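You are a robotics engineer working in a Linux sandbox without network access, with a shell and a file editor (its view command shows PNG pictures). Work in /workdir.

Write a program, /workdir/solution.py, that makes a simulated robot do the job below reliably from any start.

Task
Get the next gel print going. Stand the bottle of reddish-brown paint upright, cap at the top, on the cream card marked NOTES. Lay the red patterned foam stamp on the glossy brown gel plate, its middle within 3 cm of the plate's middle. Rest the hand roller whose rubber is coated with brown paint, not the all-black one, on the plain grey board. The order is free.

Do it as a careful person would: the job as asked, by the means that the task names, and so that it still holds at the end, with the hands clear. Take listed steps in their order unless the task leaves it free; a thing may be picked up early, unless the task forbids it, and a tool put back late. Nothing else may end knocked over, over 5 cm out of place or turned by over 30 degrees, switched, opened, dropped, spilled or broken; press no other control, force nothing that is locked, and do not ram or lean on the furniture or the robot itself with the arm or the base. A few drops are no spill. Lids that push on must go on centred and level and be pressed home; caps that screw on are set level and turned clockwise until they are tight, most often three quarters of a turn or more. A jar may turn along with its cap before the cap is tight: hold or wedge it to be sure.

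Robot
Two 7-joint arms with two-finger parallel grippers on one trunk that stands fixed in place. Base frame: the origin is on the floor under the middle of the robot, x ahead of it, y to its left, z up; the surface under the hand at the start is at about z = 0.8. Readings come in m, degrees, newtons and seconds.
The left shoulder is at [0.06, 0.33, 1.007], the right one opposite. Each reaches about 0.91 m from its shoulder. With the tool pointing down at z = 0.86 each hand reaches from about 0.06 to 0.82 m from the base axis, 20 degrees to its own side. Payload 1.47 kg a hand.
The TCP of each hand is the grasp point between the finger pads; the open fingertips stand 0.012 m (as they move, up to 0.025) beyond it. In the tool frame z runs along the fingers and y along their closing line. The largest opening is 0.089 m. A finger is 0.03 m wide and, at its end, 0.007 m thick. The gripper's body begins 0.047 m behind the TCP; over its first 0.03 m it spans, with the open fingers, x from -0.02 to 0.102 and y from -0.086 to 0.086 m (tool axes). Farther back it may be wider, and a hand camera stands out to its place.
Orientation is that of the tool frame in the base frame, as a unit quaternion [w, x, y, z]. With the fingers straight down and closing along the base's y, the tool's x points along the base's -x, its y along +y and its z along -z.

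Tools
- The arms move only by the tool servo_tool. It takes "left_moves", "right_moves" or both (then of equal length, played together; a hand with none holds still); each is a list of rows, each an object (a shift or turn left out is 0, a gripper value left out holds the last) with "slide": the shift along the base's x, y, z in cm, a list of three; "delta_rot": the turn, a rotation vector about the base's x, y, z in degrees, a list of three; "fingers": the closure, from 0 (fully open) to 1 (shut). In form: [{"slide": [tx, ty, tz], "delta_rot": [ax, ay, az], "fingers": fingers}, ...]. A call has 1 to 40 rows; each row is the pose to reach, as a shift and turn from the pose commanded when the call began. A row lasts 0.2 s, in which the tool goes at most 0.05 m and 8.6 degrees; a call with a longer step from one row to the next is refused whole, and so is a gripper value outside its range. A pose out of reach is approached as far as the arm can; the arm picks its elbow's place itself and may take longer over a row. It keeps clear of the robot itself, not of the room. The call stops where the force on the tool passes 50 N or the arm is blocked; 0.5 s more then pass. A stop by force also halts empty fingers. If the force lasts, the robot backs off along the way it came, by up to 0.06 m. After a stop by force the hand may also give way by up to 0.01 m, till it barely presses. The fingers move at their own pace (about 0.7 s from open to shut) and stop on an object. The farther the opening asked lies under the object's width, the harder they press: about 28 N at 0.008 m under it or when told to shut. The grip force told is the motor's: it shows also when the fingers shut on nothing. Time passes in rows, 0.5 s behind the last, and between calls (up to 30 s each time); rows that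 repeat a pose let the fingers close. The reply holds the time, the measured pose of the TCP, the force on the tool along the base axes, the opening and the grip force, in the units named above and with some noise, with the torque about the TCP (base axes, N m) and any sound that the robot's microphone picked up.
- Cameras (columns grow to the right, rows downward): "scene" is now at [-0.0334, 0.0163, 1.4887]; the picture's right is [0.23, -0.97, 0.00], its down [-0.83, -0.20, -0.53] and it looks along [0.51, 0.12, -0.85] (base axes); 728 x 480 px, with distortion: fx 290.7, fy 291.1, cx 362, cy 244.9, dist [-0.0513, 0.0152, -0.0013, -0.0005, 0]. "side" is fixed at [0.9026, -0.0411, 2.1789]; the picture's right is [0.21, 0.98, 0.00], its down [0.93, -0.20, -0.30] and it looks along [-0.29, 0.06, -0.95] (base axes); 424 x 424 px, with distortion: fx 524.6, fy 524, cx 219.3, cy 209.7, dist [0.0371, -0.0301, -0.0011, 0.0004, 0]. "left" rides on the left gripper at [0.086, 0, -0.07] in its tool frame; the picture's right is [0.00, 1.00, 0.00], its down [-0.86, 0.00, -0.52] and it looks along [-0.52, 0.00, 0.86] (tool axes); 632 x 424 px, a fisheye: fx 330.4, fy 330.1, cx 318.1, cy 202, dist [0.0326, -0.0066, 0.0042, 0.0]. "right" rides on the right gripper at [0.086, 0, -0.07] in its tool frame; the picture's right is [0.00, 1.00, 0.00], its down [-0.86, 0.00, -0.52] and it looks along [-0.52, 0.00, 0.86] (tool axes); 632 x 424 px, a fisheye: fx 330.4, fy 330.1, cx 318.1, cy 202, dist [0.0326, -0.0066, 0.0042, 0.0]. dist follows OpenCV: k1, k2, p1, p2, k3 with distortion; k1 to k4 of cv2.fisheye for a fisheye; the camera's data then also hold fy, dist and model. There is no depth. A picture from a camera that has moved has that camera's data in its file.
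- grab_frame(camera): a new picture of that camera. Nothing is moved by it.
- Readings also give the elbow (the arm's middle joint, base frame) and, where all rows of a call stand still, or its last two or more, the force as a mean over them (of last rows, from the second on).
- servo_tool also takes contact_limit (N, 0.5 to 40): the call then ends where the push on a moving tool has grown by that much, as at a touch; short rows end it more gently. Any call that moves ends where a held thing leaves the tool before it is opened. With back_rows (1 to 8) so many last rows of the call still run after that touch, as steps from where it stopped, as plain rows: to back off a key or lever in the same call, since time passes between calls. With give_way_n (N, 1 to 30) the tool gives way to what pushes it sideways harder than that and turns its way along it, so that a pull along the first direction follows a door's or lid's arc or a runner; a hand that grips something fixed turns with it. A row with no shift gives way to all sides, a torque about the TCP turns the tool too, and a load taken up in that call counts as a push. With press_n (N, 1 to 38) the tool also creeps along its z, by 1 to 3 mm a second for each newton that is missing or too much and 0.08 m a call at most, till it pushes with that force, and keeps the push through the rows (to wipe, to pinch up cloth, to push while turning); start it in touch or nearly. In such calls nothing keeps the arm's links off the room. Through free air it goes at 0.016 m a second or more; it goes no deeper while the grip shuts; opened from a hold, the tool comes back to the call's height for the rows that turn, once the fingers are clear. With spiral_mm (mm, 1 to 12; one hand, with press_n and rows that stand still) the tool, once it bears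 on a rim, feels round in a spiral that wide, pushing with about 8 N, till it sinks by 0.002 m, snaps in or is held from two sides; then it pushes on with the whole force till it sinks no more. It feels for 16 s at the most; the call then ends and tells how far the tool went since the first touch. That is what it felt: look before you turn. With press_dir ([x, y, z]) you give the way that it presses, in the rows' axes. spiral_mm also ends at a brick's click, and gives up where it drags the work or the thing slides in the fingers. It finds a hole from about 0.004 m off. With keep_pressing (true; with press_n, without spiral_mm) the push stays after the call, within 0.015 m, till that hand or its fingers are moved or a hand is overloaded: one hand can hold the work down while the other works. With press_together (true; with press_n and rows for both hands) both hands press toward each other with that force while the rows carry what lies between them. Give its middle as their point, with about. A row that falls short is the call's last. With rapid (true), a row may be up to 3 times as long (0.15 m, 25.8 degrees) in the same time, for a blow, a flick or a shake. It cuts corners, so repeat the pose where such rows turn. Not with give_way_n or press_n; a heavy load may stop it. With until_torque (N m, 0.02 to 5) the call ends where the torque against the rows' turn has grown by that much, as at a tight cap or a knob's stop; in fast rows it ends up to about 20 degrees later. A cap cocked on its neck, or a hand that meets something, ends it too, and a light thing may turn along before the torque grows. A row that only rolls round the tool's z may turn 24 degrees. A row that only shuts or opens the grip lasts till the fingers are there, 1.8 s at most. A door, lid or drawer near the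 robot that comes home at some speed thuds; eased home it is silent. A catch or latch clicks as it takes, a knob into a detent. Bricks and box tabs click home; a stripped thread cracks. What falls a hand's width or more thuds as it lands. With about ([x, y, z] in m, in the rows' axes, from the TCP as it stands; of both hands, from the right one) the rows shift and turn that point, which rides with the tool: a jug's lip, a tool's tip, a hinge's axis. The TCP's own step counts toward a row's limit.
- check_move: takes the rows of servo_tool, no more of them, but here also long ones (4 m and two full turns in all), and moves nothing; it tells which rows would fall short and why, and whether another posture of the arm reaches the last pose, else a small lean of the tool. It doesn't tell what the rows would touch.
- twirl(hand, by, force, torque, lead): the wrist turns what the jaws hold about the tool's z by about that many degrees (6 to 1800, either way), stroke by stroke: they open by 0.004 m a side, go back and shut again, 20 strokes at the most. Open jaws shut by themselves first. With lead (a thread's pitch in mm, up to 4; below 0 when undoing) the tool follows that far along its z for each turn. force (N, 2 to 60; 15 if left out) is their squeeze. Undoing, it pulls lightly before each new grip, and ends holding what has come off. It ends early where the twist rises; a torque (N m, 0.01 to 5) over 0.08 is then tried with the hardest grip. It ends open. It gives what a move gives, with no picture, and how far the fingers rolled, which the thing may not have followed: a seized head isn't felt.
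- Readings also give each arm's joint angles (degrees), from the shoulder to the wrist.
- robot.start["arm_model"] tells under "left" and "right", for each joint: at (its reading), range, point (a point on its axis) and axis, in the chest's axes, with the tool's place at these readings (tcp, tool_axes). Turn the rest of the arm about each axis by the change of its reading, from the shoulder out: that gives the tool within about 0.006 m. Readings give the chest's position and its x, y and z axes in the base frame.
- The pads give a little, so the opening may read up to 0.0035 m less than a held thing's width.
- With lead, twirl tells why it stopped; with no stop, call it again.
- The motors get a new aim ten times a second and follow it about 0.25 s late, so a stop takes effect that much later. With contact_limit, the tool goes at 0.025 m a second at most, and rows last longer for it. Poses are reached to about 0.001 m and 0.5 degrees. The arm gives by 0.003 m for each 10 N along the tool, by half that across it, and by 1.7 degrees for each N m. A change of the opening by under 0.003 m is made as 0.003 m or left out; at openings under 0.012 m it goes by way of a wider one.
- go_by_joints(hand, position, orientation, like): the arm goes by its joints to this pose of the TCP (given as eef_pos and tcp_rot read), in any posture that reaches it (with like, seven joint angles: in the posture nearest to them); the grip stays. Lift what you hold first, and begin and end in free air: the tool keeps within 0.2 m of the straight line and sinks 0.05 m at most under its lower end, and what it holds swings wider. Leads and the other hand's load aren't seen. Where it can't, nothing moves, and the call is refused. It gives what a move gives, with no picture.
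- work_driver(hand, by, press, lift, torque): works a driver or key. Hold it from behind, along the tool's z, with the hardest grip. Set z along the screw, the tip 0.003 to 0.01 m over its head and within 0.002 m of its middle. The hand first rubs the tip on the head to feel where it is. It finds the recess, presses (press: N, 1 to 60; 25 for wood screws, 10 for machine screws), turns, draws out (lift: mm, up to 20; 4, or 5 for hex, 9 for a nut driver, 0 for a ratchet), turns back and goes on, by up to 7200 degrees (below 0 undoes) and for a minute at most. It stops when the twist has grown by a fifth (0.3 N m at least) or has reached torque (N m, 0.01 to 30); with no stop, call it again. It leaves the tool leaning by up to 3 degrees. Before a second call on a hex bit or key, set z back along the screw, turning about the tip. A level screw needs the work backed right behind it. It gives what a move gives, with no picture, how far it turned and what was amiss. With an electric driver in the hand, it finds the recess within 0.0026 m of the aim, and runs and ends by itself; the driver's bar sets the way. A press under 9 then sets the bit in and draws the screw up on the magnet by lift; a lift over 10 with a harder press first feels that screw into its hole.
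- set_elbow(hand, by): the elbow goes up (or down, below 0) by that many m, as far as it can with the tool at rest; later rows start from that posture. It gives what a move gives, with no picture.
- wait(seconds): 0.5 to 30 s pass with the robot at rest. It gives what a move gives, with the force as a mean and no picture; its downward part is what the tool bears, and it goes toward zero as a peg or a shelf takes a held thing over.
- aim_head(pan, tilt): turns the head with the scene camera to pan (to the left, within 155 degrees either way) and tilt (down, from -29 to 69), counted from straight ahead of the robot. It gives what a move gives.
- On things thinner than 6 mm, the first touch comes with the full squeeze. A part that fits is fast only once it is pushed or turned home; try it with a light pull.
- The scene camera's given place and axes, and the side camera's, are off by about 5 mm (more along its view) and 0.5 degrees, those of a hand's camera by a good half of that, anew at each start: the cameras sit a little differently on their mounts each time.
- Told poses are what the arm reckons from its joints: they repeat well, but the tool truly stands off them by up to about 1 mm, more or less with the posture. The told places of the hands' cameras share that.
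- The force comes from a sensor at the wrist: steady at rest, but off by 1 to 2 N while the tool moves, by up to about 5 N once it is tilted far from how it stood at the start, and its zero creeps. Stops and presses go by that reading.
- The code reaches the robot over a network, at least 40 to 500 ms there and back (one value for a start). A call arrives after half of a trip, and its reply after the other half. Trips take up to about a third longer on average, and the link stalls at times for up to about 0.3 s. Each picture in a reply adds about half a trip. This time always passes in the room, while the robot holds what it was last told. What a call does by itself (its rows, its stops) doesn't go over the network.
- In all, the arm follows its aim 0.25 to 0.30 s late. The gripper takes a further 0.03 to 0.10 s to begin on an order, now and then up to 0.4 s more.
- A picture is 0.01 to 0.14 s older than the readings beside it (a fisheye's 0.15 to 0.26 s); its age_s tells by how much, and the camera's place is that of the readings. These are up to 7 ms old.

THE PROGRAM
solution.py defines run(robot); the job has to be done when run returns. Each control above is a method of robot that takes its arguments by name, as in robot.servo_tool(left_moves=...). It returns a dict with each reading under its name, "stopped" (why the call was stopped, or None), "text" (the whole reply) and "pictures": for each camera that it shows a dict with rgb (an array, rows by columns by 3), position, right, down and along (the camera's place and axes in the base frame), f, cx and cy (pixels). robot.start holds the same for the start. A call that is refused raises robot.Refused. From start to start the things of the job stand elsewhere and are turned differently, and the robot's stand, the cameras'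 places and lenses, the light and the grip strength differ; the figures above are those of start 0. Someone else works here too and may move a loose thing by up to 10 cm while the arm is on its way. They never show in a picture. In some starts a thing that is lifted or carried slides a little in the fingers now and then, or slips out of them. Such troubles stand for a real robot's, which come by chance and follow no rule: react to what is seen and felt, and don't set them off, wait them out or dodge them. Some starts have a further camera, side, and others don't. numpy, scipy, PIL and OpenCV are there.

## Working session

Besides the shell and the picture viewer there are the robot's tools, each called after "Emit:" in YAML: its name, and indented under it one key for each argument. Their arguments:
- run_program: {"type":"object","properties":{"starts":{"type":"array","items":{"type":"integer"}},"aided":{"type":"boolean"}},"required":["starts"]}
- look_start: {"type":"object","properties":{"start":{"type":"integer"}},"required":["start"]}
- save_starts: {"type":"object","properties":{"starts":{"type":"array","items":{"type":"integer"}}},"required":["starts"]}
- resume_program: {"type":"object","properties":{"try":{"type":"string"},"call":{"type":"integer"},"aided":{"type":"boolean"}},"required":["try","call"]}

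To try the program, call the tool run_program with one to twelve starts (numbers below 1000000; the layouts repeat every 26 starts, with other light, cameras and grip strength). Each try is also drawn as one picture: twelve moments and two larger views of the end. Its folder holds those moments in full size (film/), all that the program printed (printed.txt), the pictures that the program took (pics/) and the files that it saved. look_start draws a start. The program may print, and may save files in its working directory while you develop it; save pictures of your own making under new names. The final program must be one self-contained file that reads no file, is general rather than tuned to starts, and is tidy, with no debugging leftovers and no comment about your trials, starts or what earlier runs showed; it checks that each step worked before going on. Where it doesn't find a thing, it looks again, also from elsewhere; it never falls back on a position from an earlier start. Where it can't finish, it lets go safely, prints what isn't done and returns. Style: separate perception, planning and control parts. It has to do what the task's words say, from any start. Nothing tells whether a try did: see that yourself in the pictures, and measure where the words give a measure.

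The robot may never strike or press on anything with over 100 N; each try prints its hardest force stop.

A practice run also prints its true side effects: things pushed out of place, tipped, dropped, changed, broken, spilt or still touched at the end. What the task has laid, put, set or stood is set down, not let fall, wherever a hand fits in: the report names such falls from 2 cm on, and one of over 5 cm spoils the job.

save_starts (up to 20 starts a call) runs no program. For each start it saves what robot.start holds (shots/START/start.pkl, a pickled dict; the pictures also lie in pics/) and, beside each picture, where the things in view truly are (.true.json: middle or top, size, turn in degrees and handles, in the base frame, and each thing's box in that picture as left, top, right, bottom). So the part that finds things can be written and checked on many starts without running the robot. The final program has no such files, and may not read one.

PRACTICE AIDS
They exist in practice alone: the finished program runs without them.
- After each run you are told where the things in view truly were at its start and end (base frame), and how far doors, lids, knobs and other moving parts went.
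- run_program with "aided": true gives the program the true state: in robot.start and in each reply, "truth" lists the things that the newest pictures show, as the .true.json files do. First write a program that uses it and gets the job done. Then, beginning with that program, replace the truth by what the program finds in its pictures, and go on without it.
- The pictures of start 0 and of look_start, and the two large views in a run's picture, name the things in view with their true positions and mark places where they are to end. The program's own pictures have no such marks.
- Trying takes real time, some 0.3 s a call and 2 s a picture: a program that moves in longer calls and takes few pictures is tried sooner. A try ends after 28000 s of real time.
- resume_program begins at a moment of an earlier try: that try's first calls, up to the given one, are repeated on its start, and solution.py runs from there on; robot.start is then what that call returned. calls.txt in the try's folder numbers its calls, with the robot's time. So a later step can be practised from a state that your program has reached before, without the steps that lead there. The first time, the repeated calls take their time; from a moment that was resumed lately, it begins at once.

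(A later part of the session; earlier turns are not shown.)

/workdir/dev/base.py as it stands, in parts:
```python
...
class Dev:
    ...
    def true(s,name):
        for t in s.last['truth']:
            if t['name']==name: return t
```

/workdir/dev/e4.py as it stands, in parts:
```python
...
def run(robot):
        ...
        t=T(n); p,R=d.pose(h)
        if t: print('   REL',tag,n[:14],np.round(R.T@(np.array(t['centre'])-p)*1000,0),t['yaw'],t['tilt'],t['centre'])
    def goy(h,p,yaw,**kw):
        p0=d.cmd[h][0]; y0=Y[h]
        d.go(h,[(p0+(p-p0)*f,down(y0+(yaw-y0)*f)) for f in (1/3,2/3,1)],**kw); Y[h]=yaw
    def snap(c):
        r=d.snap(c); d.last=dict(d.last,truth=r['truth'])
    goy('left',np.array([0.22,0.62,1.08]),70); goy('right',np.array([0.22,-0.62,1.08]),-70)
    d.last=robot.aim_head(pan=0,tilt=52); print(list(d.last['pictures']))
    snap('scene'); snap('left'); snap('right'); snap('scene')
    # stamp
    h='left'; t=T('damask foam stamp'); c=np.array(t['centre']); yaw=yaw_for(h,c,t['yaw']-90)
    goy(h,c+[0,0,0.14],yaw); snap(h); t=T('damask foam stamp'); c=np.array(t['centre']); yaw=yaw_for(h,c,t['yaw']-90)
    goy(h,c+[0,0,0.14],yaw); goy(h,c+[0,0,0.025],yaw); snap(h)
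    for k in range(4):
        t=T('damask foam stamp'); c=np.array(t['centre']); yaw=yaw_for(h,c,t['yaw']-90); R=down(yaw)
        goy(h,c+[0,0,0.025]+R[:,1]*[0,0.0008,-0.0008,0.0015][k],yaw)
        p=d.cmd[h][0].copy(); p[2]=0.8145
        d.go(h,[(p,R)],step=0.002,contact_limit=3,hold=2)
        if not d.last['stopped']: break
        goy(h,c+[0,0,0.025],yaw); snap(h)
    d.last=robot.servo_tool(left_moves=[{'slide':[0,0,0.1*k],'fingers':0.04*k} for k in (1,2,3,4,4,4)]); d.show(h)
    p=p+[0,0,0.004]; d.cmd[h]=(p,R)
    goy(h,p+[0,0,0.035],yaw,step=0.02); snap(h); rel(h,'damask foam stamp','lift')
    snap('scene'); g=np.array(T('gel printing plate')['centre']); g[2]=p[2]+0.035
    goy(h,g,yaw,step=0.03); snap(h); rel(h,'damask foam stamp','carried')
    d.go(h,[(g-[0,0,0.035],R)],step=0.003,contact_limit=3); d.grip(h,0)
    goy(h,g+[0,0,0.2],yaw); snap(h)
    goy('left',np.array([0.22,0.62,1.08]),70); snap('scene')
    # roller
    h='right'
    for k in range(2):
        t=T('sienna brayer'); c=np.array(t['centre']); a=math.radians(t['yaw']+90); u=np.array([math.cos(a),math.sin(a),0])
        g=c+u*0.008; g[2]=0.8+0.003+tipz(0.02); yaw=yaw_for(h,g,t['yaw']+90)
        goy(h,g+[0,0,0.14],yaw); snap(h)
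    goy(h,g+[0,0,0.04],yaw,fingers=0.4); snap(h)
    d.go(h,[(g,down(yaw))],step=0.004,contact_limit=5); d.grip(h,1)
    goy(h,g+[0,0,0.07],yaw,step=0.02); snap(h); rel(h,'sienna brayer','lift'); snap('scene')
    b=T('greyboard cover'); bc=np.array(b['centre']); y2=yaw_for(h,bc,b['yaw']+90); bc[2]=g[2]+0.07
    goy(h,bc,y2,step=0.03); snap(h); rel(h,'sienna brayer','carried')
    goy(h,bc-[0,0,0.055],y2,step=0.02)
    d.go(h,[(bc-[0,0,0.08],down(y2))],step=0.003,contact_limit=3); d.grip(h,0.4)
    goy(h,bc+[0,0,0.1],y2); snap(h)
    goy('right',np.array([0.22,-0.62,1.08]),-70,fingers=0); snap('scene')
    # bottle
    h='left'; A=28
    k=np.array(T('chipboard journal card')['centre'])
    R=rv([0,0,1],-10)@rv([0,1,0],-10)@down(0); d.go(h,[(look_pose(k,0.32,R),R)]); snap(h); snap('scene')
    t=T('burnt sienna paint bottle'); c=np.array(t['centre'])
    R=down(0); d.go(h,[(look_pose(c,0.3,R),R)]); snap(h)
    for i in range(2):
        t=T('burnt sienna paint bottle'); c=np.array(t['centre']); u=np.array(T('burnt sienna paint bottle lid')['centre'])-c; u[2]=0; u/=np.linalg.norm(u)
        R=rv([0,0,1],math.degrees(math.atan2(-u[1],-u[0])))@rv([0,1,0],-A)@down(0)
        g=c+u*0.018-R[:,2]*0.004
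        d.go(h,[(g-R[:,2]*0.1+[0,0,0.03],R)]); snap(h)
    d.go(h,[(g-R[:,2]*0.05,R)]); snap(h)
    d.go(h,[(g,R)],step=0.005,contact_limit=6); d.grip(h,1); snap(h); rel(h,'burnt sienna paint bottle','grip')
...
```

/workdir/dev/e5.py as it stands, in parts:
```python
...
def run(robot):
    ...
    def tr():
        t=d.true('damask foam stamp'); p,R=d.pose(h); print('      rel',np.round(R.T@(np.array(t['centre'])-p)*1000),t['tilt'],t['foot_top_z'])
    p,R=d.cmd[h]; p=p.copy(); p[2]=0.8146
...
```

View /workdir/view/t.png

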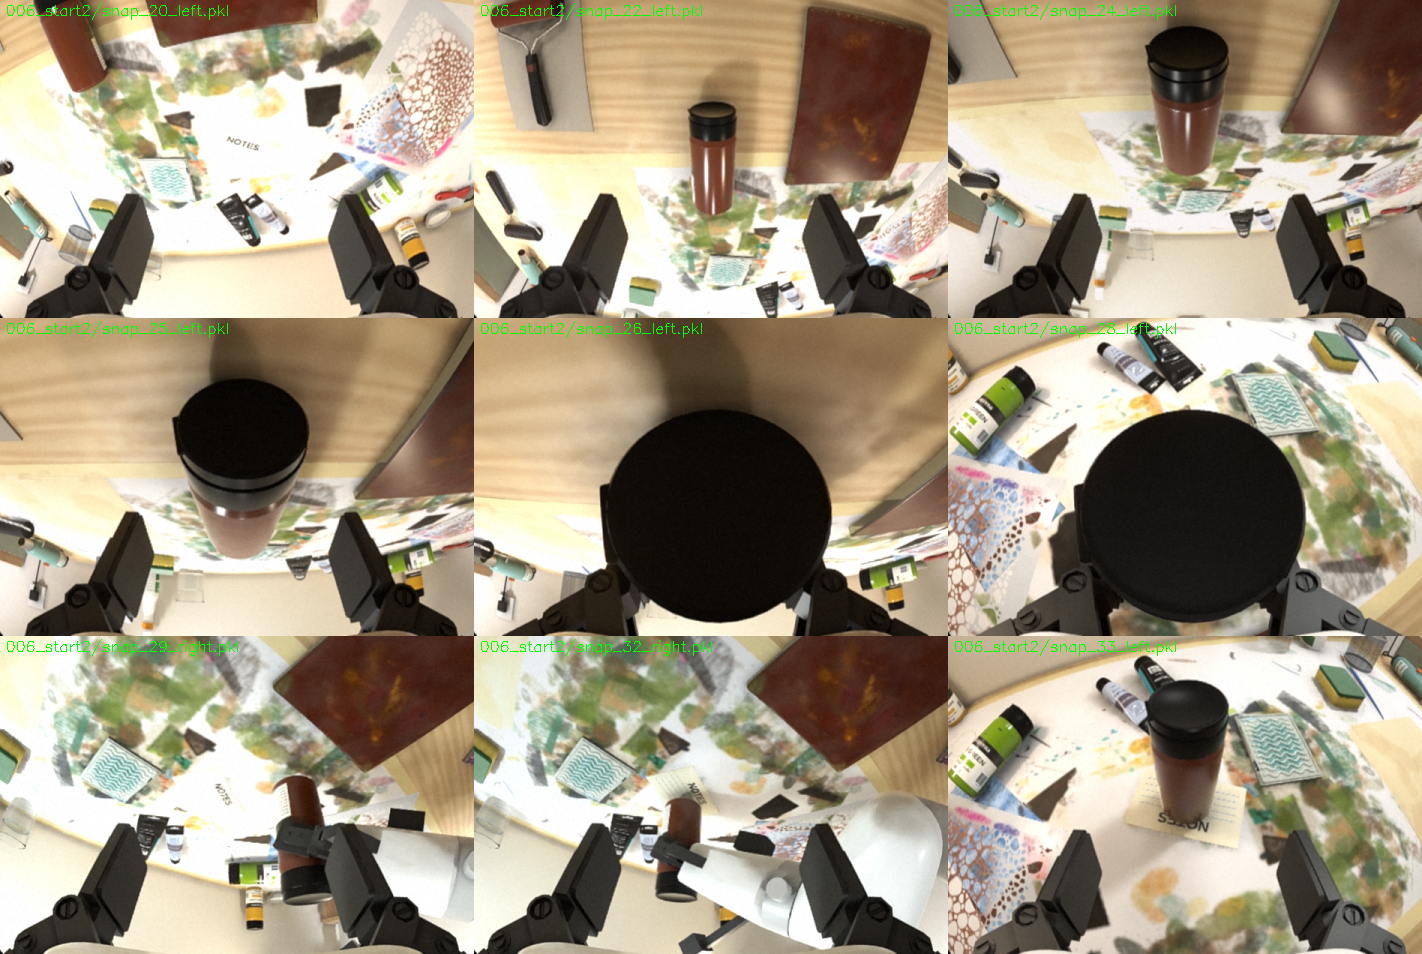

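```bash
cd /workdir; cat > tools/lib.py <<'E'
import pickle,json,glob,os,math
import numpy as np,cv2
def proj(p,P):
    X=(np.asarray(P,float)-p['position'])@np.array([p['right'],p['down'],p['along']]).T
    x,y,z=X[...,0],X[...,1],X[...,2]; k=p['dist']
    if p['model']=='fisheye':
        r=np.hypot(x,y)+1e-12; t=np.arctan2(r,z); t2=t*t
        s=t*(1+t2*(k[0]+t2*(k[1]+t2*(k[2]+t2*k[3]))))/r; u,v=x*s,y*s
    else:
        a,b=x/z,y/z; r2=a*a+b*b; s=1+r2*(k[0]+r2*(k[1]+r2*k[4]))
        u=a*s+2*k[2]*a*b+k[3]*(r2+2*a*a); v=b*s+k[2]*(r2+2*b*b)+2*k[3]*a*b
    return np.stack([u*p['f']+p['cx'],v*p['fy']+p['cy']],-1)
def patch(p,c,yaw,size,res,z=None):
    a=math.radians(yaw); u=np.array([math.cos(a),math.sin(a),0]); v=np.array([-u[1],u[0],0])
    s=np.arange(-size[0]/2,size[0]/2+1e-9,res); t=-np.arange(-size[1]/2,size[1]/2+1e-9,res)
    c=np.array(c,float)
    if z is not None: c[2]=z
    uv=proj(p,c+s[None,:,None]*u+t[:,None,None]*v).astype(np.float32)
    return cv2.remap(p['rgb'],uv[...,0],uv[...,1],cv2.INTER_CUBIC),uv
def start(s):
    d=pickle.load(open(f'shots/{s}/start.pkl','rb')); th={}
    for f in glob.glob(f'shots/{s}/pics/*.true.json'):
        for t in json.load(open(f))['things']: th[t['name']]=t
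    return d,th
def snap(f):
    d=pickle.load(open(f,'rb')); return list(d['pictures'].values())[0],{t['name']:t for t in d.get('truth',[])}
E
cat > tools/col.py <<'E'
import sys; sys.path.insert(0,'tools')
from lib import *
np.set_printoptions(precision=2,suppress=True,linewidth=200)
def lc(px):
    px=px.reshape(-1,3).astype(float)+2; m=np.median(np.stack([np.log(px[:,0]/px[:,1]),np.log(px[:,2]/px[:,1]),px[:,1]],1),0); return m
A={}
for s in range(26):
    d,th=start(s)
    pl=np.array(th['gel printing plate']['centre'])
    for cam in('scene','left','right'):
        p=d['pictures'][cam]; o={}
        def add(n,c,yaw,size,z):
            im,uv=patch(p,c,yaw,size,0.002,z); h,w=p['rgb'].shape[:2]
            if uv.min()>0 and uv[...,0].max()<w and uv[...,1].max()<(h if cam=='scene' else 250): o[n]=lc(im)
        add('wood',pl+[0,0.2 if cam!='right' else -0.3,0],0,(0.16,0.16 if cam!='right' else 0.3),0.8)
        add('plate',pl,0,(0.15,0.15),0.809)
        t=th['damask foam stamp']; add('stamp',t['centre'],t['yaw'],(0.07,0.1),0.808)
        t=th['greyboard cover']; add('board',t['centre'],t['yaw'],(0.1,0.14),0.802)
        t=th['burnt sienna paint bottle']; add('bottle',np.array(t['centre'])+[0.01,0,0],0,(0.06,0.04),0.845)
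        t=th['sienna brayer']; add('rubber',th['sienna brayer roller']['centre'],t['yaw'],(0.08,0.016),0.822)
        for n,v in o.items():
            A.setdefault((cam=='scene',n),[]).append(v)
for k in sorted(A):
    a=np.array(A[k]); print(k,len(a),'min',a.min(0),'p10',np.percentile(a,10,0),'med',np.median(a,0),'p90',np.percentile(a,90,0),'max',a.max(0))
E
python3 tools/col.py
python3 - <<'E'
import sys; sys.path.insert(0,'tools')
from lib import *
p,th=snap('runs/004_start0/snap_08_left.pkl'); t=th['chipboard journal card']
a,_=patch(p,t['centre'],t['yaw'],(0.15,0.1),0.00025,0.802)
p,th=snap('runs/006_start2/snap_13_right.pkl'); t=th['sienna brayer']
b,_=patch(p,t['centre'],t['yaw']+90,(0.22,0.14),0.00035,0.815)
print(a.shape,b.shape)
M=np.concatenate([a[:400],b[:400]],1); cv2.imwrite('view/t.png',M[...,::-1])
E
```

```text
(False, 'board') 20 min [  0.04  -0.18 117.  ] p10 [  0.06  -0.17 135.7 ] med [  0.09  -0.15 146.5 ] p90 [  0.11  -0.11 160.2 ] max [  0.13  -0.09 164.  ]
(False, 'bottle') 13 min [ 0.45 -0.43 51.  ] p10 [ 0.47 -0.35 52.2 ] med [ 0.52 -0.3  58.  ] p90 [ 0.58 -0.25 69.6 ] max [ 0.64 -0.23 71.  ]
(False, 'plate') 38 min [ 0.5  -0.39 36.  ] p10 [ 0.56 -0.37 37.  ] med [ 0.62 -0.3  43.  ] p90 [ 0.68 -0.21 51.  ] max [ 0.71 -0.17 55.  ]
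(False, 'rubber') 42 min [ 0.58 -0.53 33.  ] p10 [ 0.67 -0.46 37.  ] med [ 0.72 -0.39 44.  ] p90 [ 0.78 -0.32 51.9 ] max [ 0.8  -0.25 58.  ]
(False, 'stamp') 23 min [ 0.79 -0.09 34.  ] p10 [ 0.82  0.   41.4 ] med [ 0.87  0.02 50.  ] p90 [ 0.91  0.05 57.8 ] max [ 0.95  0.07 66.  ]
(False, 'wood') 41 min [  0.12  -0.39 126.  ] p10 [  0.14  -0.36 136.  ] med [  0.18  -0.3  151.  ] p90 [  0.2   -0.25 167.  ] max [  0.24  -0.24 187.  ]
(True, 'board') 26 min [ -0.01  -0.21 105.  ] p10 [  0.07  -0.18 109.  ] med [  0.1   -0.15 125.5 ] p90 [  0.12  -0.11 143.5 ] max [  0.17  -0.08 158.  ]
(True, 'bottle') 26 min [ 0.19 -0.33 45.  ] p10 [ 0.36 -0.29 48.5 ] med [ 0.46 -0.24 56.  ] p90 [ 0.51 -0.16 68.5 ] max [ 0.58 -0.11 87.  ]
(True, 'plate') 26 min [ 0.53 -0.41 31.  ] p10 [ 0.58 -0.36 33.5 ] med [ 0.63 -0.32 37.  ] p90 [ 0.66 -0.28 41.5 ] max [ 0.69 -0.28 49.  ]
(True, 'rubber') 26 min [ 0.16 -0.58 23.  ] p10 [ 0.62 -0.44 26.5 ] med [ 0.68 -0.35 36.5 ] p90 [ 0.75 -0.27 44.  ] max [  0.8   -0.19 134.  ]
(True, 'stamp') 26 min [ 0.64 -0.06 29.  ] p10 [ 0.81  0.   34.5 ] med [ 0.85  0.02 41.  ] p90 [ 0.9   0.05 48.5 ] max [ 0.96  0.06 61.  ]
(True, 'wood') 26 min [  0.13  -0.41 115.  ] p10 [  0.18  -0.37 122.5 ] med [  0.21  -0.34 136.  ] p90 [  0.24  -0.3  147.5 ] max [  0.27  -0.29 164.  ]
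(401, 601, 3) (401, 629, 3)
```

View /workdir/view/t.png

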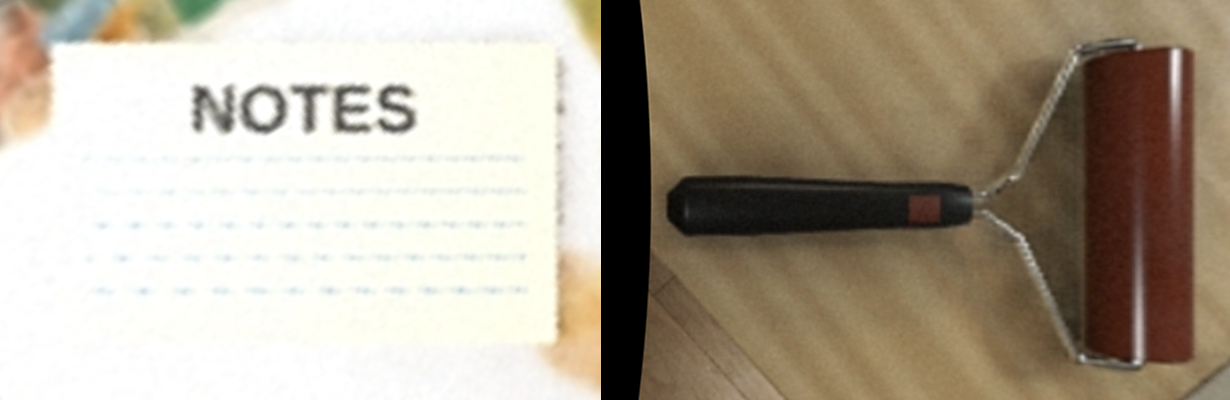

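```bash
cd /workdir; mkdir -p src; cat > src/a_head.py <<'E'
"""Set up a gel print: foam stamp onto the gel plate, brown roller onto the grey board,
paint bottle upright onto the NOTES card.

Parts: geometry and models, perception, planning, control, and the job that joins them.
Lengths are in metres, angles in degrees, and places in the robot's base frame.
"""
import itertools
import math
from dataclasses import dataclass, replace

import cv2
import numpy as np
from scipy.optimize import minimize
from scipy.spatial.transform import Rotation

# ======================================================================================
# Geometry and models
# ======================================================================================

X, Y, Z = np.eye(3)
TABLE_Z = 0.8
WORK_AREA = (0.15, 1.05, -0.80, 0.85)   # x from, x to, y from, y to


def unit(v):
    return v / (np.linalg.norm(v, axis=-1, keepdims=True) + 1e-12)


def turn(axis, degrees):
    return Rotation.from_rotvec(np.asarray(axis, float) * math.radians(degrees)).as_matrix()


def bearing(v):
    return math.degrees(math.atan2(v[1], v[0]))


def heading_vector(degrees):
    return turn(Z, degrees) @ X


def wrap(degrees, period=360.0):
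    return (degrees + period / 2) % period - period / 2


def flat_distance(a, b):
    return math.hypot(a[0] - b[0], a[1] - b[1])


@dataclass(frozen=True, eq=False)
class Pose:
    """A place and three axes (the columns of `axes`)."""
    at: np.ndarray
    axes: np.ndarray

    def __matmul__(self, other):
        return Pose(self.apply(other.at), self.axes @ other.axes)

    def apply(self, points):
        return np.asarray(points, float) @ self.axes.T + self.at

    def inverse(self):
        return Pose(-self.axes.T @ self.at, self.axes.T)

    def shifted(self, shift):
        return Pose(self.at + shift, self.axes)

    def at_height(self, z):
        return self.shifted((z - self.at[2]) * Z)

    def angle_to(self, other):
        return math.degrees(Rotation.from_matrix(other.axes @ self.axes.T).magnitude())

    @property
    def heading(self):
        return bearing(self.axes[:, 0])


@dataclass(frozen=True)
class Sheet:
    """The top face of a flat thing, long along x."""
    colour: str
    length: float
    width: float

    def corners(self):
        return np.array([[1, 1, 0], [-1, 1, 0], [-1, -1, 0], [1, -1, 0]]) * [self.length / 2, self.width / 2, 0]

    def skin(self, eye):
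        steps = np.linspace(-0.42, 0.42, 9)
        return np.array([[a * self.length, b * self.width, 0] for a in steps for b in steps])


@dataclass(frozen=True)
class Rod:
    """A round part that lies along x, or along y at x = `across_at`."""
    colour: str
    start: float
    end: float
    start_radius: float
    end_radius: float
    across_at: float = None

    def frame(self):
        return Pose(np.zeros(3), np.eye(3)) if self.across_at is None else Pose(self.across_at * X, turn(Z, 90))

    def _points(self, shares, angles):
        share, angle = (grid.ravel() for grid in np.meshgrid(shares, angles))
        radius = self.start_radius + share * (self.end_radius - self.start_radius)
        along = self.start + share * (self.end - self.start)
        return self.frame().apply(np.stack([along, radius * np.cos(angle), radius * np.sin(angle)], -1))

    def corners(self):
        return self._points([0, 1], np.radians(np.arange(0, 360, 10)))

    def skin(self, eye):
        """Points on the side that faces the eye."""
        _, y, z = self.frame().inverse().apply(eye)
        return self._points(np.linspace(0.1, 0.9, 9), math.atan2(z, y) + np.radians([-45, -25, 0, 25, 45]))


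@dataclass(frozen=True)
class Model:
    """What a thing looks like, and how it rests on the table."""
    name: str
    parts: tuple
    rest_height: float      # of its origin over the table
    period: float           # the least turn about the vertical after which it looks the same
    outline: tuple = ()     # the parts whose outline is fitted, where these are not `parts`
    pitch: float = 0.0      # of its x over the level


BOTTLE_RADIUS, BOTTLE_LENGTH = 0.029, 0.144
STAMP = Model("stamp", (Sheet("red", 0.117, 0.088),), 0.008, 180)
PLATE = Model("plate", (Sheet("brown", 0.253, 0.202),), 0.009, 180)
BOARD = Model("board", (Sheet("grey", 0.210, 0.148),), 0.002, 180)
CARD = Model("card", (Sheet("cream", 0.127, 0.076),), 0.002, 360)
ROLLER = Model("roller", (Rod("black", -0.087, 0.016, 0.0105, 0.008),
                          Rod("brown", -0.052, 0.052, 0.016, 0.016, across_at=0.073)), 0.014, 360, pitch=2.0)
BOTTLE = Model("bottle", (Rod("brown", -0.072, 0.040, BOTTLE_RADIUS, BOTTLE_RADIUS),
                          Rod("black", 0.040, 0.072, BOTTLE_RADIUS, BOTTLE_RADIUS)), BOTTLE_RADIUS, 360,
               outline=(Rod("dark", -0.072, 0.072, BOTTLE_RADIUS, BOTTLE_RADIUS),))
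UPRIGHT_BOTTLE = replace(BOTTLE, rest_height=BOTTLE_LENGTH / 2, period=0, pitch=90.0)


def resting(model, x, y, heading):
    return Pose(np.array([x, y, TABLE_Z + model.rest_height]), turn(Z, heading) @ turn(Y, -model.pitch))


# The gripper, in the tool frame.
FULL_OPENING = 0.089
HAND_CAMERA = np.array([0.086, 0.0, -0.07])
HAND_CAMERA_TILT = 31.2


def fingertip_reach(opening):
    """How far the fingertips stand beyond the TCP; their linkage pushes them out as they close."""
    link, spread = 0.055, 0.0355
    return 0.012 + math.sqrt(link ** 2 - (spread - (FULL_OPENING - opening) / 2) ** 2) - math.sqrt(link ** 2 - spread ** 2)


E
cat > src/b_perc.py <<'E'
# ======================================================================================
# Perception
# ======================================================================================

def above(value, level, softness):
    return np.clip(0.5 + (value - level) / (2 * softness), 0, 1)


def colour_maps(rgb):
    """How well each pixel (0 to 1) fits each colour of the models. The bare wood in the
    picture is the reference for its colour cast and exposure."""
    red, green, blue = cv2.split(cv2.GaussianBlur(rgb.astype(np.float32), (0, 0), 0.7) + 2)
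    warm, cool = np.log(red / green), np.log(blue / green)
    wood = (abs(warm - 0.2) < 0.11) & (abs(cool + 0.36) < 0.16) & (green > 70) & (red < 250)
    wood_warm, wood_cool, wood_green = 0.19, -0.33, 150.0
    if wood.mean() > 0.03:
        wood_warm, wood_cool, wood_green = (float(np.median(m[wood])) for m in (warm, cool, green))
    warm = warm - (wood_warm - 0.19)
    cool = cool - float(np.clip(wood_cool + 0.33, -0.06, 0.08))
    light = green / wood_green
    paler = (cool - warm) - (max(wood_cool, -0.45) - 0.19 - float(np.clip(wood_cool + 0.33, -0.06, 0.08)))
    maps = {
        "red": above(cool, -0.16, 0.07) * above(warm + cool, 0.10, 0.10) * above(0.95, light, 0.2),
        "brown": above(warm, 0.37, 0.09) * above(-0.05, cool, 0.08) * above(0.70, light, 0.15),
        "black": above(0.36, red / (1.2 * wood_green), 0.10) * above(0.42, warm, 0.10),
        "grey": above(paler, 0.15, 0.07) * above(0.46, paler, 0.07) * above(light, 0.45, 0.1) * above(1.35, light, 0.15),
        "light": green,
    }
    maps["dark"] = np.minimum(maps["brown"] + maps["black"], 1)
    return {name: m.astype(np.float32) for name, m in maps.items()}


class View:
    """One picture with its camera. For a hand's camera, `tool` and `opening` tell where the
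    gripper hides the scene."""

    def __init__(self, picture, tool=None, opening=FULL_OPENING):
        self.picture = picture
        self.eye = np.asarray(picture["position"], float)
        self.axes = np.array([picture["right"], picture["down"], picture["along"]], float)
        self.maps = colour_maps(np.asarray(picture["rgb"])[..., :3])
        self.maps["open"] = self._open_pixels(tool, opening)

    def project(self, points):
        x, y, z = np.moveaxis((np.asarray(points, float) - self.eye) @ self.axes.T, -1, 0)
        k = list(self.picture.get("dist", [])) + [0.0] * 5
        if self.picture.get("model") == "fisheye":
            radius = np.hypot(x, y) + 1e-12
            angle = np.arctan2(radius, z)
            scale = angle * np.polyval([k[3], k[2], k[1], k[0], 1], angle ** 2) / radius
            u, v, valid = x * scale, y * scale, angle < 1.5
        else:
            a, b = x / np.maximum(z, 1e-6), y / np.maximum(z, 1e-6)
            r2 = np.minimum(a * a + b * b, 4.0)
            scale = np.polyval([k[4], k[1], k[0], 1], r2)
            u = a * scale + 2 * k[2] * a * b + k[3] * (r2 + 2 * a * a)
            v = b * scale + 2 * k[3] * a * b + k[2] * (r2 + 2 * b * b)
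            valid = r2 < 4.0
        pixels = np.stack([u * self.picture["f"] + self.picture["cx"],
                           v * self.picture.get("fy", self.picture["f"]) + self.picture["cy"]], -1)
        return np.where(valid[..., None], pixels, -1e3).astype(np.float32)

    def _open_pixels(self, tool, opening):
        mask = np.zeros(self.maps["light"].shape, np.float32)
        mask[2:-2, 2:-2] = 1
        if tool is not None:
            inner, tip = opening / 2, fingertip_reach(opening)
            blocks = [[(x, side * y, z) for x in (-0.019, 0.019) for y, z in corners]
                      for side in (-1, 1)
                      for corners in ([(inner - 0.003, tip + 0.004), (inner + 0.010, tip + 0.004),
                                       (inner - 0.003, -0.03), (inner + 0.024, -0.03)],
                                      [(inner - 0.003, -0.02), (inner + 0.024, -0.02), (0.02, -0.06), (0.09, -0.06)])]
            blocks.append([(x, y, z) for x in (-0.02, 0.021) for y in (-0.06, 0, 0.06) for z in (-0.043, -0.06)])
            for block in blocks:
                cv2.fillConvexPoly(mask, cv2.convexHull(self.project(tool.apply(block)).round().astype(np.int32)), 0)
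        return mask

    def sample(self, names, points):
        """The named maps at points in space (an array of rows, or of rows and columns)."""
        pixels = self.project(points)
        grid = pixels[None] if pixels.ndim == 2 else pixels
        return [cv2.remap(self.maps[name], grid, None, cv2.INTER_LINEAR).reshape(pixels.shape[:-1]) for name in names]

    def pixel_size(self, point):
        return float(np.linalg.norm(point - self.eye)) / self.picture["f"]


@dataclass(frozen=True, eq=False)
class Sighting:
    model: Model
    pose: Pose
    quality: float


def level_grid(area, step, z):
    xs, ys = np.arange(area[0], area[1], step), np.arange(area[2], area[3], step)
    return np.stack([*np.meshgrid(xs, ys), np.full((len(ys), len(xs)), z)], -1)


def area_round(point, reach):
    return point[0] - reach, point[0] + reach, point[1] - reach, point[1] + reach


def best_peaks(scores, headings, grid, count, spacing):
    """The highest, well separated entries of a stack of score maps, as (x, y, heading)."""
    best, which = scores.max(0), scores.argmax(0)
    peaks = []
    for _ in range(count):
        index = np.unravel_index(best.argmax(), best.shape)
        if best[index] < 0.2:
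            break
        peaks.append((*grid[index][:2], headings[which[index]]))
        best[np.linalg.norm(grid - grid[index], axis=-1) < spacing] = 0
    return peaks


def rough_places(view, model, area, step=0.004):
    """Slides the model's footprint over the table: its colours inside, others round it."""
    headings = np.arange(0, model.period, 6) if model.period else [0]
    scores = 0
    for part in model.parts:
        corners = resting(model, 0, 0, 0).apply(part.corners())
        grid = level_grid(area, step, corners[:, 2].mean())
        colour, free = view.sample((part.colour, "open"), grid)
        half = int(np.linalg.norm(corners[:, :2], axis=1).max() / step) + 6
        layers = []
        for heading in headings:
            spots = (corners @ turn(Z, heading).T)[:, :2] / step + half
            inside = np.zeros((2 * half + 1,) * 2, np.uint8)
            cv2.fillConvexPoly(inside, cv2.convexHull((spots * 16).astype(np.int32)), 1, shift=4)
            ring = cv2.dilate(inside, cv2.getStructuringElement(cv2.MORPH_ELLIPSE, (9, 9))) - inside
            kernel = (inside / inside.sum() - 0.8 * ring / ring.sum()).astype(np.float32)
            layers.append(cv2.filter2D(colour * free, -1, kernel, borderType=cv2.BORDER_CONSTANT))
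        scores = scores + np.array(layers) / len(model.parts)
    return [resting(model, *peak) for peak in best_peaks(scores, headings, grid, 3, 0.04)]


def outline_points(part, pose, eye, spacing=0.003):
    """Points on a part's outline as the eye sees it (in the thing's frame), and the outward
    directions there (in the base frame)."""
    corners = part.corners()
    rays = pose.apply(corners) - eye
    sight = unit(rays.mean(0))
    side = unit(np.cross(sight, X if abs(sight[0]) < 0.8 else Y))
    flat = rays @ np.array([side, np.cross(sight, side)]).T / np.maximum(rays @ sight, 1e-3)[:, None]
    ring = corners[cv2.convexHull(flat.astype(np.float32), returnPoints=False).ravel()]
    edges = np.roll(ring, -1, 0) - ring
    lengths = np.linalg.norm(edges, axis=1)
    marks = np.arange(spacing / 2, lengths.sum(), spacing)
    edge = np.searchsorted(np.cumsum(lengths), marks)
    points = ring[edge] + unit(edges[edge]) * (marks - (np.cumsum(lengths) - lengths)[edge])[:, None]
    placed = pose.apply(points)
    normals = unit(np.cross(edges[edge] @ pose.axes.T, placed - eye))
    outward = np.sign(np.sum(normals * (placed - eye - rays.mean(0)), axis=1))
    return points, normals * outward[:, None]


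def edge_offsets(view, model, pose, reach):
    """Looks outward from the model's outline, up to `reach`, for where its colour ends. Gives
    the points in view, their directions, the distances to that edge and the edge's contrast."""
    found = []
    reach = max(reach, 3 * view.pixel_size(pose.at))
    steps = np.linspace(-1.5 * reach, 1.5 * reach, 37)
    for part in model.outline or model.parts:
        points, normals = outline_points(part, pose, view.eye)
        lines = pose.apply(points)[:, None] + steps[None, :, None] * normals[:, None]
        colour, free = view.sample((part.colour, "open"), lines)
        taps = np.array([[1, 1, 1, 1, 1, 1, 0, -1, -1, -1, -1, -1, -1]], np.float32) / 6
        drop = cv2.filter2D(colour, -1, taps)[:, 6:-6]
        places = steps[6:-6]
        peak = (drop * (1 - 0.3 * (places / reach) ** 2)).argmax(1)
        contrast = drop[np.arange(len(peak)), peak]
        near = np.maximum(drop - 0.6 * contrast[:, None], 0) * (abs(np.arange(len(places)) - peak[:, None]) <= 4)
        offsets = near @ places / (near.sum(1) + 1e-9)
        seen = free[:, 12:-12].min(1) > 0.99
        found.append((points[seen], normals[seen], offsets[seen], contrast[seen]))
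    return [np.concatenate(column) for column in zip(*found)]


def slide_on_table(pose, change):
    return Pose(pose.at + [change[0], change[1], 0], turn(Z, math.degrees(change[2] / 0.05)) @ pose.axes)


def fit_outline(views, model, pose, moved=slide_on_table, reaches=(0.018, 0.012, 0.008, 0.005, 0.003, 0.002)):
    """Brings the model's outline onto the edges in the views. `moved(pose, change)` spans the
    three ways in which the thing is free to move, each scaled like a length."""
    for reach in reaches:
        slopes, offsets, weights = [], [], []
        for view in views:
            points, normals, found, contrast = edge_offsets(view, model, pose, reach)
            slopes.append(np.stack([np.sum((moved(pose, 1e-4 * way).apply(points) - pose.apply(points)) * normals, 1)
                                    for way in np.eye(3)], 1) / 1e-4)
            offsets.append(found)
            weights.append(np.clip(contrast - 0.2, 0, 0.5))
        slopes, offsets, weights = map(np.concatenate, (slopes, offsets, weights))
        change = np.zeros(3)
        for scale in (reach, reach / 2, reach / 3):
            weighted = slopes.T * weights / (1 + ((offsets - slopes @ change) / scale) ** 2)
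            change = np.linalg.solve(weighted @ slopes + 0.05 * np.eye(3), weighted @ offsets)
        pose = moved(pose, change)
    return pose


def match_quality(view, model, pose):
    """0 to 1: how well the picture bears out both the outline and every part's colour."""
    points, _, offsets, contrast = edge_offsets(view, model, pose, 0.005)
    whole = sum(len(outline_points(part, pose, view.eye)[0]) for part in model.outline or model.parts)
    tolerance = 0.002 + view.pixel_size(pose.at)
    edges = np.sum((abs(offsets) < tolerance) & (contrast > 0.3)) / max(len(points), 0.7 * whole)
    fills = []
    for part in model.parts:
        colour, free = view.sample((part.colour, "open"), pose.apply(part.skin(pose.inverse().apply(view.eye))))
        fills.append(float(colour @ free) / max(float(free.sum()), 0.4 * len(free)))
    return float(edges * min(1.0, min(fills) / 0.6))


def find_shape(view, model, area, guess=None):
    starts = rough_places(view, model, area) + ([guess] if guess else [])
    poses = [fit_outline([view], model, start) for start in starts]
    sightings = [Sighting(model, pose, match_quality(view, model, pose)) for pose in poses]
    return max(sightings, key=lambda s: s.quality, default=None)


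# The card is as pale as the mat under it, so it is found by its word. The strokes are in
# millimetres from the word's middle.
WORD_ON_CARD = np.array([0.0, 0.0209, 0.0])
WORD_STROKES = (
    [(-26.7, -5), (-26.7, 5), (-18.6, -5), (-18.6, 5)],
    [(-10.2 + 4.5 * math.cos(a), 4.9 * math.sin(a)) for a in np.radians(np.arange(0, 361, 30))],
    [(-3.0, 4.8), (5.4, 4.8)], [(1.2, 4.8), (1.2, -5)],
    [(16.0, 4.8), (8.7, 4.8), (8.7, -4.8), (16.2, -4.8)], [(8.7, 0.1), (15.5, 0.1)],
    [(26.4, 3.2), (25.2, 4.6), (23.0, 5.0), (20.8, 4.5), (19.8, 2.8), (20.6, 1.1), (25.8, -0.8),
     (26.8, -2.6), (25.7, -4.4), (23.2, -5.0), (20.6, -4.5), (19.4, -3.0)],
)


def word_pattern(blur, step):
    """Points over the word and its margin (in the word's frame), and the lightness expected there."""
    fine = 0.0002
    points = level_grid((-0.036, 0.036, -0.0105, 0.0105), fine, 0.0)
    paper = np.ones(points.shape[:2], np.uint8)
    strokes = [((np.array(stroke) / 1000 - points[0, 0, :2]) / fine).round().astype(np.int32) for stroke in WORD_STROKES]
    cv2.polylines(paper, strokes, False, 0, thickness=round(0.0019 / fine))
    paper = cv2.GaussianBlur(paper.astype(np.float32), (0, 0), blur / fine)
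    every = round(step / fine)
    return points[::every, ::every], paper[::every, ::every]


def rough_words(view, area, step=0.0016):
    """Correlates the word, at every turn, with a top view of the area."""
    grid = level_grid(area, step, TABLE_Z + CARD.rest_height)
    light, free = view.sample(("light", "open"), grid)
    light = cv2.GaussianBlur(light, (0, 0), 0.6) - 180
    points, paper = word_pattern(0.0014, step)
    headings, half = np.arange(0, 360, 6), int(0.038 / step)
    scores = []
    for heading in headings:
        axes = turn(Z, heading)[:2, :2]
        placing = np.column_stack([axes, axes @ points[0, 0, :2] / step + half])
        window, pattern = (cv2.warpAffine(m, placing, (2 * half + 1,) * 2) for m in (np.ones_like(paper), paper))
        pattern = pattern - window * pattern.sum() / window.sum()
        mean, square = (cv2.filter2D(m, -1, window / window.sum()) for m in (light, light * light))
        spread = np.sqrt((np.maximum(square - mean * mean, 0) + 25) * window.sum())
        scores.append(cv2.filter2D(light, -1, pattern / np.linalg.norm(pattern)) / spread * (mean > -70) * free)
    return best_peaks(np.array(scores), headings, grid, 8, 0.02)


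def find_card(view, area):
    sightings = []
    for x, y, heading in rough_words(view, area):
        start = resting(CARD, x, y, heading)
        points, paper = word_pattern(0.0003 + 0.8 * view.pixel_size(start.at), 0.0008)
        paper = unit((paper - paper.mean()).ravel())

        def mismatch(change):
            light, free = view.sample(("light", "open"), slide_on_table(start, change).apply(points))
            return -float(unit((light - light.mean()).ravel()) @ paper) * float(free.mean())

        def refined(flip):
            first = np.array([0, 0, math.radians(flip) * 0.05])
            return minimize(mismatch, first, method="Nelder-Mead",
                            options={"initial_simplex": first + 0.0015 * np.eye(4, 3), "xatol": 1e-4, "fatol": 1e-3})

        best = min(refined(0), refined(180), key=lambda result: result.fun)
        word = slide_on_table(start, best.x)
        sightings.append(Sighting(CARD, word.shifted(-word.axes @ WORD_ON_CARD), -best.fun))
    return max(sightings, key=lambda s: s.quality, default=None)


E
cat > tools/ev.py <<'E'
import sys,time; sys.path.insert(0,'tools')
from lib import *
exec(open('src/a_head.py').read()+open('src/b_perc.py').read())
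NAMES={'stamp':'damask foam stamp','plate':'gel printing plate','board':'greyboard cover','card':'chipboard journal card','roller':'sienna brayer','bottle':'burnt sienna paint bottle'}
def tool_of(p):
    if p['model']!='fisheye': return None
    r,d,a=[np.array(p[k]) for k in('right','down','along')]; t=math.radians(31.2)
    x=-math.cos(t)*d-math.sin(t)*a; z=-math.sin(t)*d+math.cos(t)*a
    R=np.column_stack([x,r,z]); return Pose(p['position']-R@HAND_CAMERA,R)
def truepose(name,th):
    t=th.get(NAMES[name])
    if not t: return None
    c=np.array(t['centre']); y=t['yaw']
    if name in('stamp','board'): return c,y+90
    if name=='plate': return c,y+90
    if name=='card': return c,y
    if name=='roller': return c+0.007*heading_vector(y+90),y+90
    l=th.get('burnt sienna paint bottle lid')
    if l is None: return c,None
    u=unit(np.array(l['centre'])-c); return c+0.0045*u,bearing(u) if abs(u[2])<0.7 else None
def draw(im,view,s,col):
    for part in s.model.parts:
        pts,_=outline_points(part,s.pose,view.eye)
        for q in view.project(s.pose.apply(pts)): cv2.circle(im,(int(round(q[0])),int(round(q[1]))),0,col,-1)
def err(s,th):
    tp=truepose(s.model.name,th)
    if tp is None: return None
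    e=(s.pose.at-tp[0])[:2]*1000
    return e, 0 if tp[1] is None or not s.model.period else wrap(s.pose.heading-tp[1],s.model.period)
E
cat > tools/ev1.py <<'E'
exec(open('tools/ev.py').read())
cam=sys.argv[1]; models=[globals()[m] for m in sys.argv[2].split(',')]
for s in range(26):
    d,th=start(s); p=d['pictures'][cam]; v=View(p,tool_of(p)); out=f'{s:2d}'
    for m in models:
        t=time.time(); r=find_card(v,(0.5,1.0,-0.25,0.35)) if m is CARD else find_shape(v,m,WORK_AREA)
        if r is None: out+=f' | {m.name} none'; continue
        e,a=err(r,th); out+=f' | {m.name[:2]} q{r.quality:.2f} {e[0]:4.0f} {e[1]:4.0f} {a:5.1f}'
    print(out, f'{time.time()-t:.1f}s')
E
python3 tools/ev1.py scene STAMP,PLATE,BOARD,ROLLER,BOTTLE,UPRIGHT_BOTTLE
```

```text
 0 | st q0.97    4    9   0.2 | pl q0.66    8   12   1.1 | bo q0.74    7   11   1.1 | ro q0.83    6    8  -0.6 | bo q0.48   10    6  -3.7 | bo q0.05 -135   13   0.0 0.1s
 1 | st q0.99   -1   -2   0.3 | pl q0.87    4   -4   0.3 | bo q0.98    2  -12   0.3 | ro q0.91    3   -8  -0.6 | bo q0.64    6  -11  -3.5 | bo q0.16 -137   20   0.0 0.1s
 2 | st q0.96  -20    1   0.5 | pl q0.49  -26    7   1.8 | bo q0.98  -13    5   1.1 | ro q0.64  -14    5   2.3 | bo q0.35  -13   -0  -2.0 | bo q0.00 -173  143   0.0 0.0s
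 3 | st q0.96   -2   -6  -0.3 | pl q0.59   -2   -4   0.1 | bo q0.98   -7   -4  -0.1 | ro q0.79   -8   -2   0.3 | bo q0.55   -9   -8  -4.4 | bo q0.07  -22  253   0.0 0.1s
 4 | st q0.96    4    3  -0.2 | pl q0.80    7    2   0.3 | bo q0.89    8   -2   0.8 | ro q0.95    7   -1   0.8 | bo q0.66   10   -3  -2.2 | bo q0.00   25 -211   0.0 0.1s
 5 | st q0.99   -1   -1  -0.3 | pl q0.75   -1   -1   0.1 | bo q0.92   -4   -3  -0.8 | ro q0.90   -5   -2   0.5 | bo q0.63   -1   -6  -3.7 | bo q0.00   37  549   0.0 0.0s
 6 | st q0.93    1    0   1.5 | pl q0.71    5    3   0.9 | bo q0.99    5   -3  -0.4 | ro q0.91    1    0  -0.0 | bo q0.59    7   -4  -3.4 | bo q0.16  -41  248   0.0 0.0s
 7 | st q0.98  -15    4   0.2 | pl q0.72   -9    4   0.7 | bo q1.00   -7    0   0.4 | ro q0.72  -10    2   0.9 | bo q0.62   -8   -0  -2.0 | bo q0.00 -140   26   0.0 0.1s
 8 | st q1.00   10    5  -0.1 | pl q0.77   13    5   0.5 | bo q0.94   12   -2  -0.3 | ro q0.93   12    1   0.2 | bo q0.46   16   -3  -2.5 | bo q0.08 -125  -12   0.0 0.0s
 9 | st q0.98    6   -5   0.1 | pl q0.88    9   -8  -0.4 | bo q0.99    6  -13  -0.7 | ro q0.90    7   -9  -0.6 | bo q0.58   12  -14  -3.3 | bo q0.15    4  263   0.0 0.0s
10 | st q0.97    5   -3  -0.5 | pl q0.81    7   -3   0.2 | bo q0.99    6   -5  -0.4 | ro q0.85    4   -2   0.3 | bo q0.64    6   -8  -3.7 | bo q0.12 -129    8   0.0 0.0s
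11 | st q0.96   -1   -4  -0.5 | pl q0.63    3   -2   0.7 | bo q0.99    4   -7   0.8 | ro q0.72    0   -5   0.9 | bo q0.61    4   -7  -3.0 | bo q0.00    7  476   0.0 0.0s
12 | st q0.93   -9   -9  -0.0 | pl q0.59   -6    2   0.8 | bo q0.94   -1    4  -0.5 | ro q0.88   -6    1  -0.7 | bo q0.62   -4   -2  -2.2 | bo q0.23   18   -0   0.0 0.1s
13 | st q0.98   -3   -5   0.5 | pl q0.79   -0   -2   0.0 | bo q0.89    2   -2   0.0 | ro q0.88   -2   -1  -0.7 | bo q0.63    0   -4  -3.1 | bo q0.06 -140   29   0.0 0.0s
14 | st q0.96    0  -13  -0.1 | pl q0.54    2   -5   0.3 | bo q0.99   -0   -7  -0.0 | ro q0.81   -4   -5  -1.9 | bo q0.51    2  -11  -3.8 | bo q0.04   29  279   0.0 0.1s
15 | st q0.97   10   -2  -0.1 | pl q0.83   11   -3   0.3 | bo q0.94    7   -7  -0.7 | ro q0.74    6   -4  -1.1 | bo q0.61   11  -10  -4.1 | bo q0.01 -140   19   0.0 0.0s
16 | st q0.97   -6    2   1.2 | pl q0.62    1    6   1.2 | bo q0.97    6    3   0.5 | ro q0.74    2    3   0.7 | bo q0.64    4    2  -2.9 | bo q0.11   39    1   0.0 0.1s
17 | st q0.96    3   -6  -0.2 | pl q0.56    9    1   0.8 | bo q0.82    7    2  -0.1 | ro q0.87    7    0  -1.1 | bo q0.47    7   -4  -2.8 | bo q0.00   43  254   0.0 0.0s
18 | st q0.98   -4  -11  -0.1 | pl q0.75   -3  -12  -1.4 | bo q0.83   -7  -12  -0.8 | ro q0.94   -5  -11  -0.3 | bo q0.65   -4  -15  -4.4 | bo q0.03 -142   22   0.0 0.1s
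19 | st q0.97   -6    9   0.8 | pl q0.51  -12   17   2.4 | bo q0.85   -2   25  -0.5 | ro q0.73   -5   17  -0.8 | bo q0.43  -11   14  -1.9 | bo q0.08  -15  285   0.0 0.1s
20 | st q0.96   -6   -4  -0.4 | pl q0.74   -6   -1   0.1 | bo q0.97   -8    0  -0.5 | ro q0.94   -9    0  -0.7 | bo q0.64   -8   -4  -3.2 | bo q0.09  -97    1   0.0 0.1s
21 | st q0.98   -3   -7   0.3 | pl q0.68    2   -7  -0.7 | bo q1.00    3   -5   0.4 | ro q0.70    1   -5   0.4 | bo q0.53    5   -8  -4.1 | bo q0.19   30  278   0.0 0.1s
22 | st q0.97    1    1  -0.0 | pl q0.52   -4    8   0.9 | bo q0.92    5   11  -0.3 | ro q0.82    3    8  -0.3 | bo q0.48    4    4  -2.6 | bo q0.00   68  564   0.0 0.0s
23 | st q0.94    4    0   0.7 | pl q0.61    8    5   0.7 | bo q0.95    8    3  -0.7 | ro q0.86    5    4   1.1 | bo q0.62    8   -1  -4.7 | bo q0.26   17   -2   0.0 0.0s
24 | st q0.97    3    3  -0.3 | pl q0.62    7    1  -1.0 | bo q0.97    7    3  -0.4 | ro q0.80    5    4  -1.2 | bo q0.42    7   -2  -2.3 | bo q0.00 -128   18   0.0 0.1s
25 | st q0.98   -8   -4   0.1 | pl q0.72   -4   -3   0.4 | bo q0.93   -4   -9   0.5 | ro q0.95   -5   -5  -0.2 | bo q0.61   -3   -9  -2.8 | bo q0.15  -51  242   0.0 0.1s
```

```bash
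cd /workdir; cat > tools/vis.py <<'E'
exec(open('tools/ev.py').read())
# usage: vis.py file:MODEL[:crop] ...
rows=[]
for a in sys.argv[1:]:
    f,mn,*rest=a.split(':'); m=globals()[mn]
    if f.endswith('.pkl'): p,th=snap(f)
    else:
        s,cam=f.split('/'); d,th=start(int(s)); p=d['pictures'][cam]
    v=View(p,tool_of(p)); r=find_card(v,(0.5,1.0,-0.25,0.35)) if m is CARD else find_shape(v,m,WORK_AREA)
    print(a,r and round(r.quality,2),r and np.round(r.pose.at,4),r and round(r.pose.heading,1),r and err(r,th))
    im=p['rgb'].copy(); mp=(np.stack([v.maps['brown']+v.maps['red'],v.maps['grey']+v.maps['red'],v.maps['black']],-1).clip(0,1)*255*(0.4+0.6*v.maps['open'][...,None])).astype(np.uint8)
    if r:
        q=np.concatenate([v.project(r.pose.apply(pt.corners())) for pt in m.parts]); c=(q.min(0)+q.max(0))/2; h=max((q.max(0)-q.min(0)).max()*0.62,20)
    else: c=np.array([316,212]); h=316
    S=300; k=S/(2*h); A=np.array([[k,0,S/2-k*c[0]],[0,k,S/2-k*c[1]]])
    im,mp=[cv2.warpAffine(i,A,(S,S),flags=cv2.INTER_CUBIC) for i in(im,mp)]
    if r:
        for part in m.parts:
            for q in v.project(r.pose.apply(outline_points(part,r.pose,v.eye)[0])):
                q=A@[q[0],q[1],1]
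                for i in(im,mp): cv2.circle(i,(int(round(q[0])),int(round(q[1]))),1,(0,255,255),-1)
    rows.append(np.concatenate([im,mp],0))
cv2.imwrite('view/t.png',np.concatenate(rows,1)[...,::-1])
E
python3 tools/vis.py 2/scene:PLATE 2/scene:BOTTLE runs/006_start2/snap_22_left.pkl:BOTTLE runs/006_start2/snap_24_left.pkl:BOTTLE runs/006_start2/snap_33_left.pkl:UPRIGHT_BOTTLE
```

```text
2/scene:PLATE 0.49 [0.5036 0.1071 0.809 ] 1.8 (array([-26.37824433,   7.14347166]), 1.7559059992304071)
2/scene:BOTTLE 0.35 [ 0.5842 -0.1103  0.829 ] 178.0 (array([-13.33324253,  -0.3268463 ]), -1.979382495909448)
runs/006_start2/snap_22_left.pkl:BOTTLE 0.61 [ 0.5971 -0.1073  0.829 ] -176.8 (array([-0.41215883,  2.74721257]), 3.228924271689152)
runs/006_start2/snap_24_left.pkl:BOTTLE 0.57 [ 0.5959 -0.1138  0.829 ] 176.0 (array([-1.6434001 , -3.82860388]), -3.9746526043152812)
runs/006_start2/snap_33_left.pkl:UPRIGHT_BOTTLE 0.24 [0.8655 0.0629 0.872 ] 24.0 (array([ 4.52824214, -2.17025954]), 0)
```

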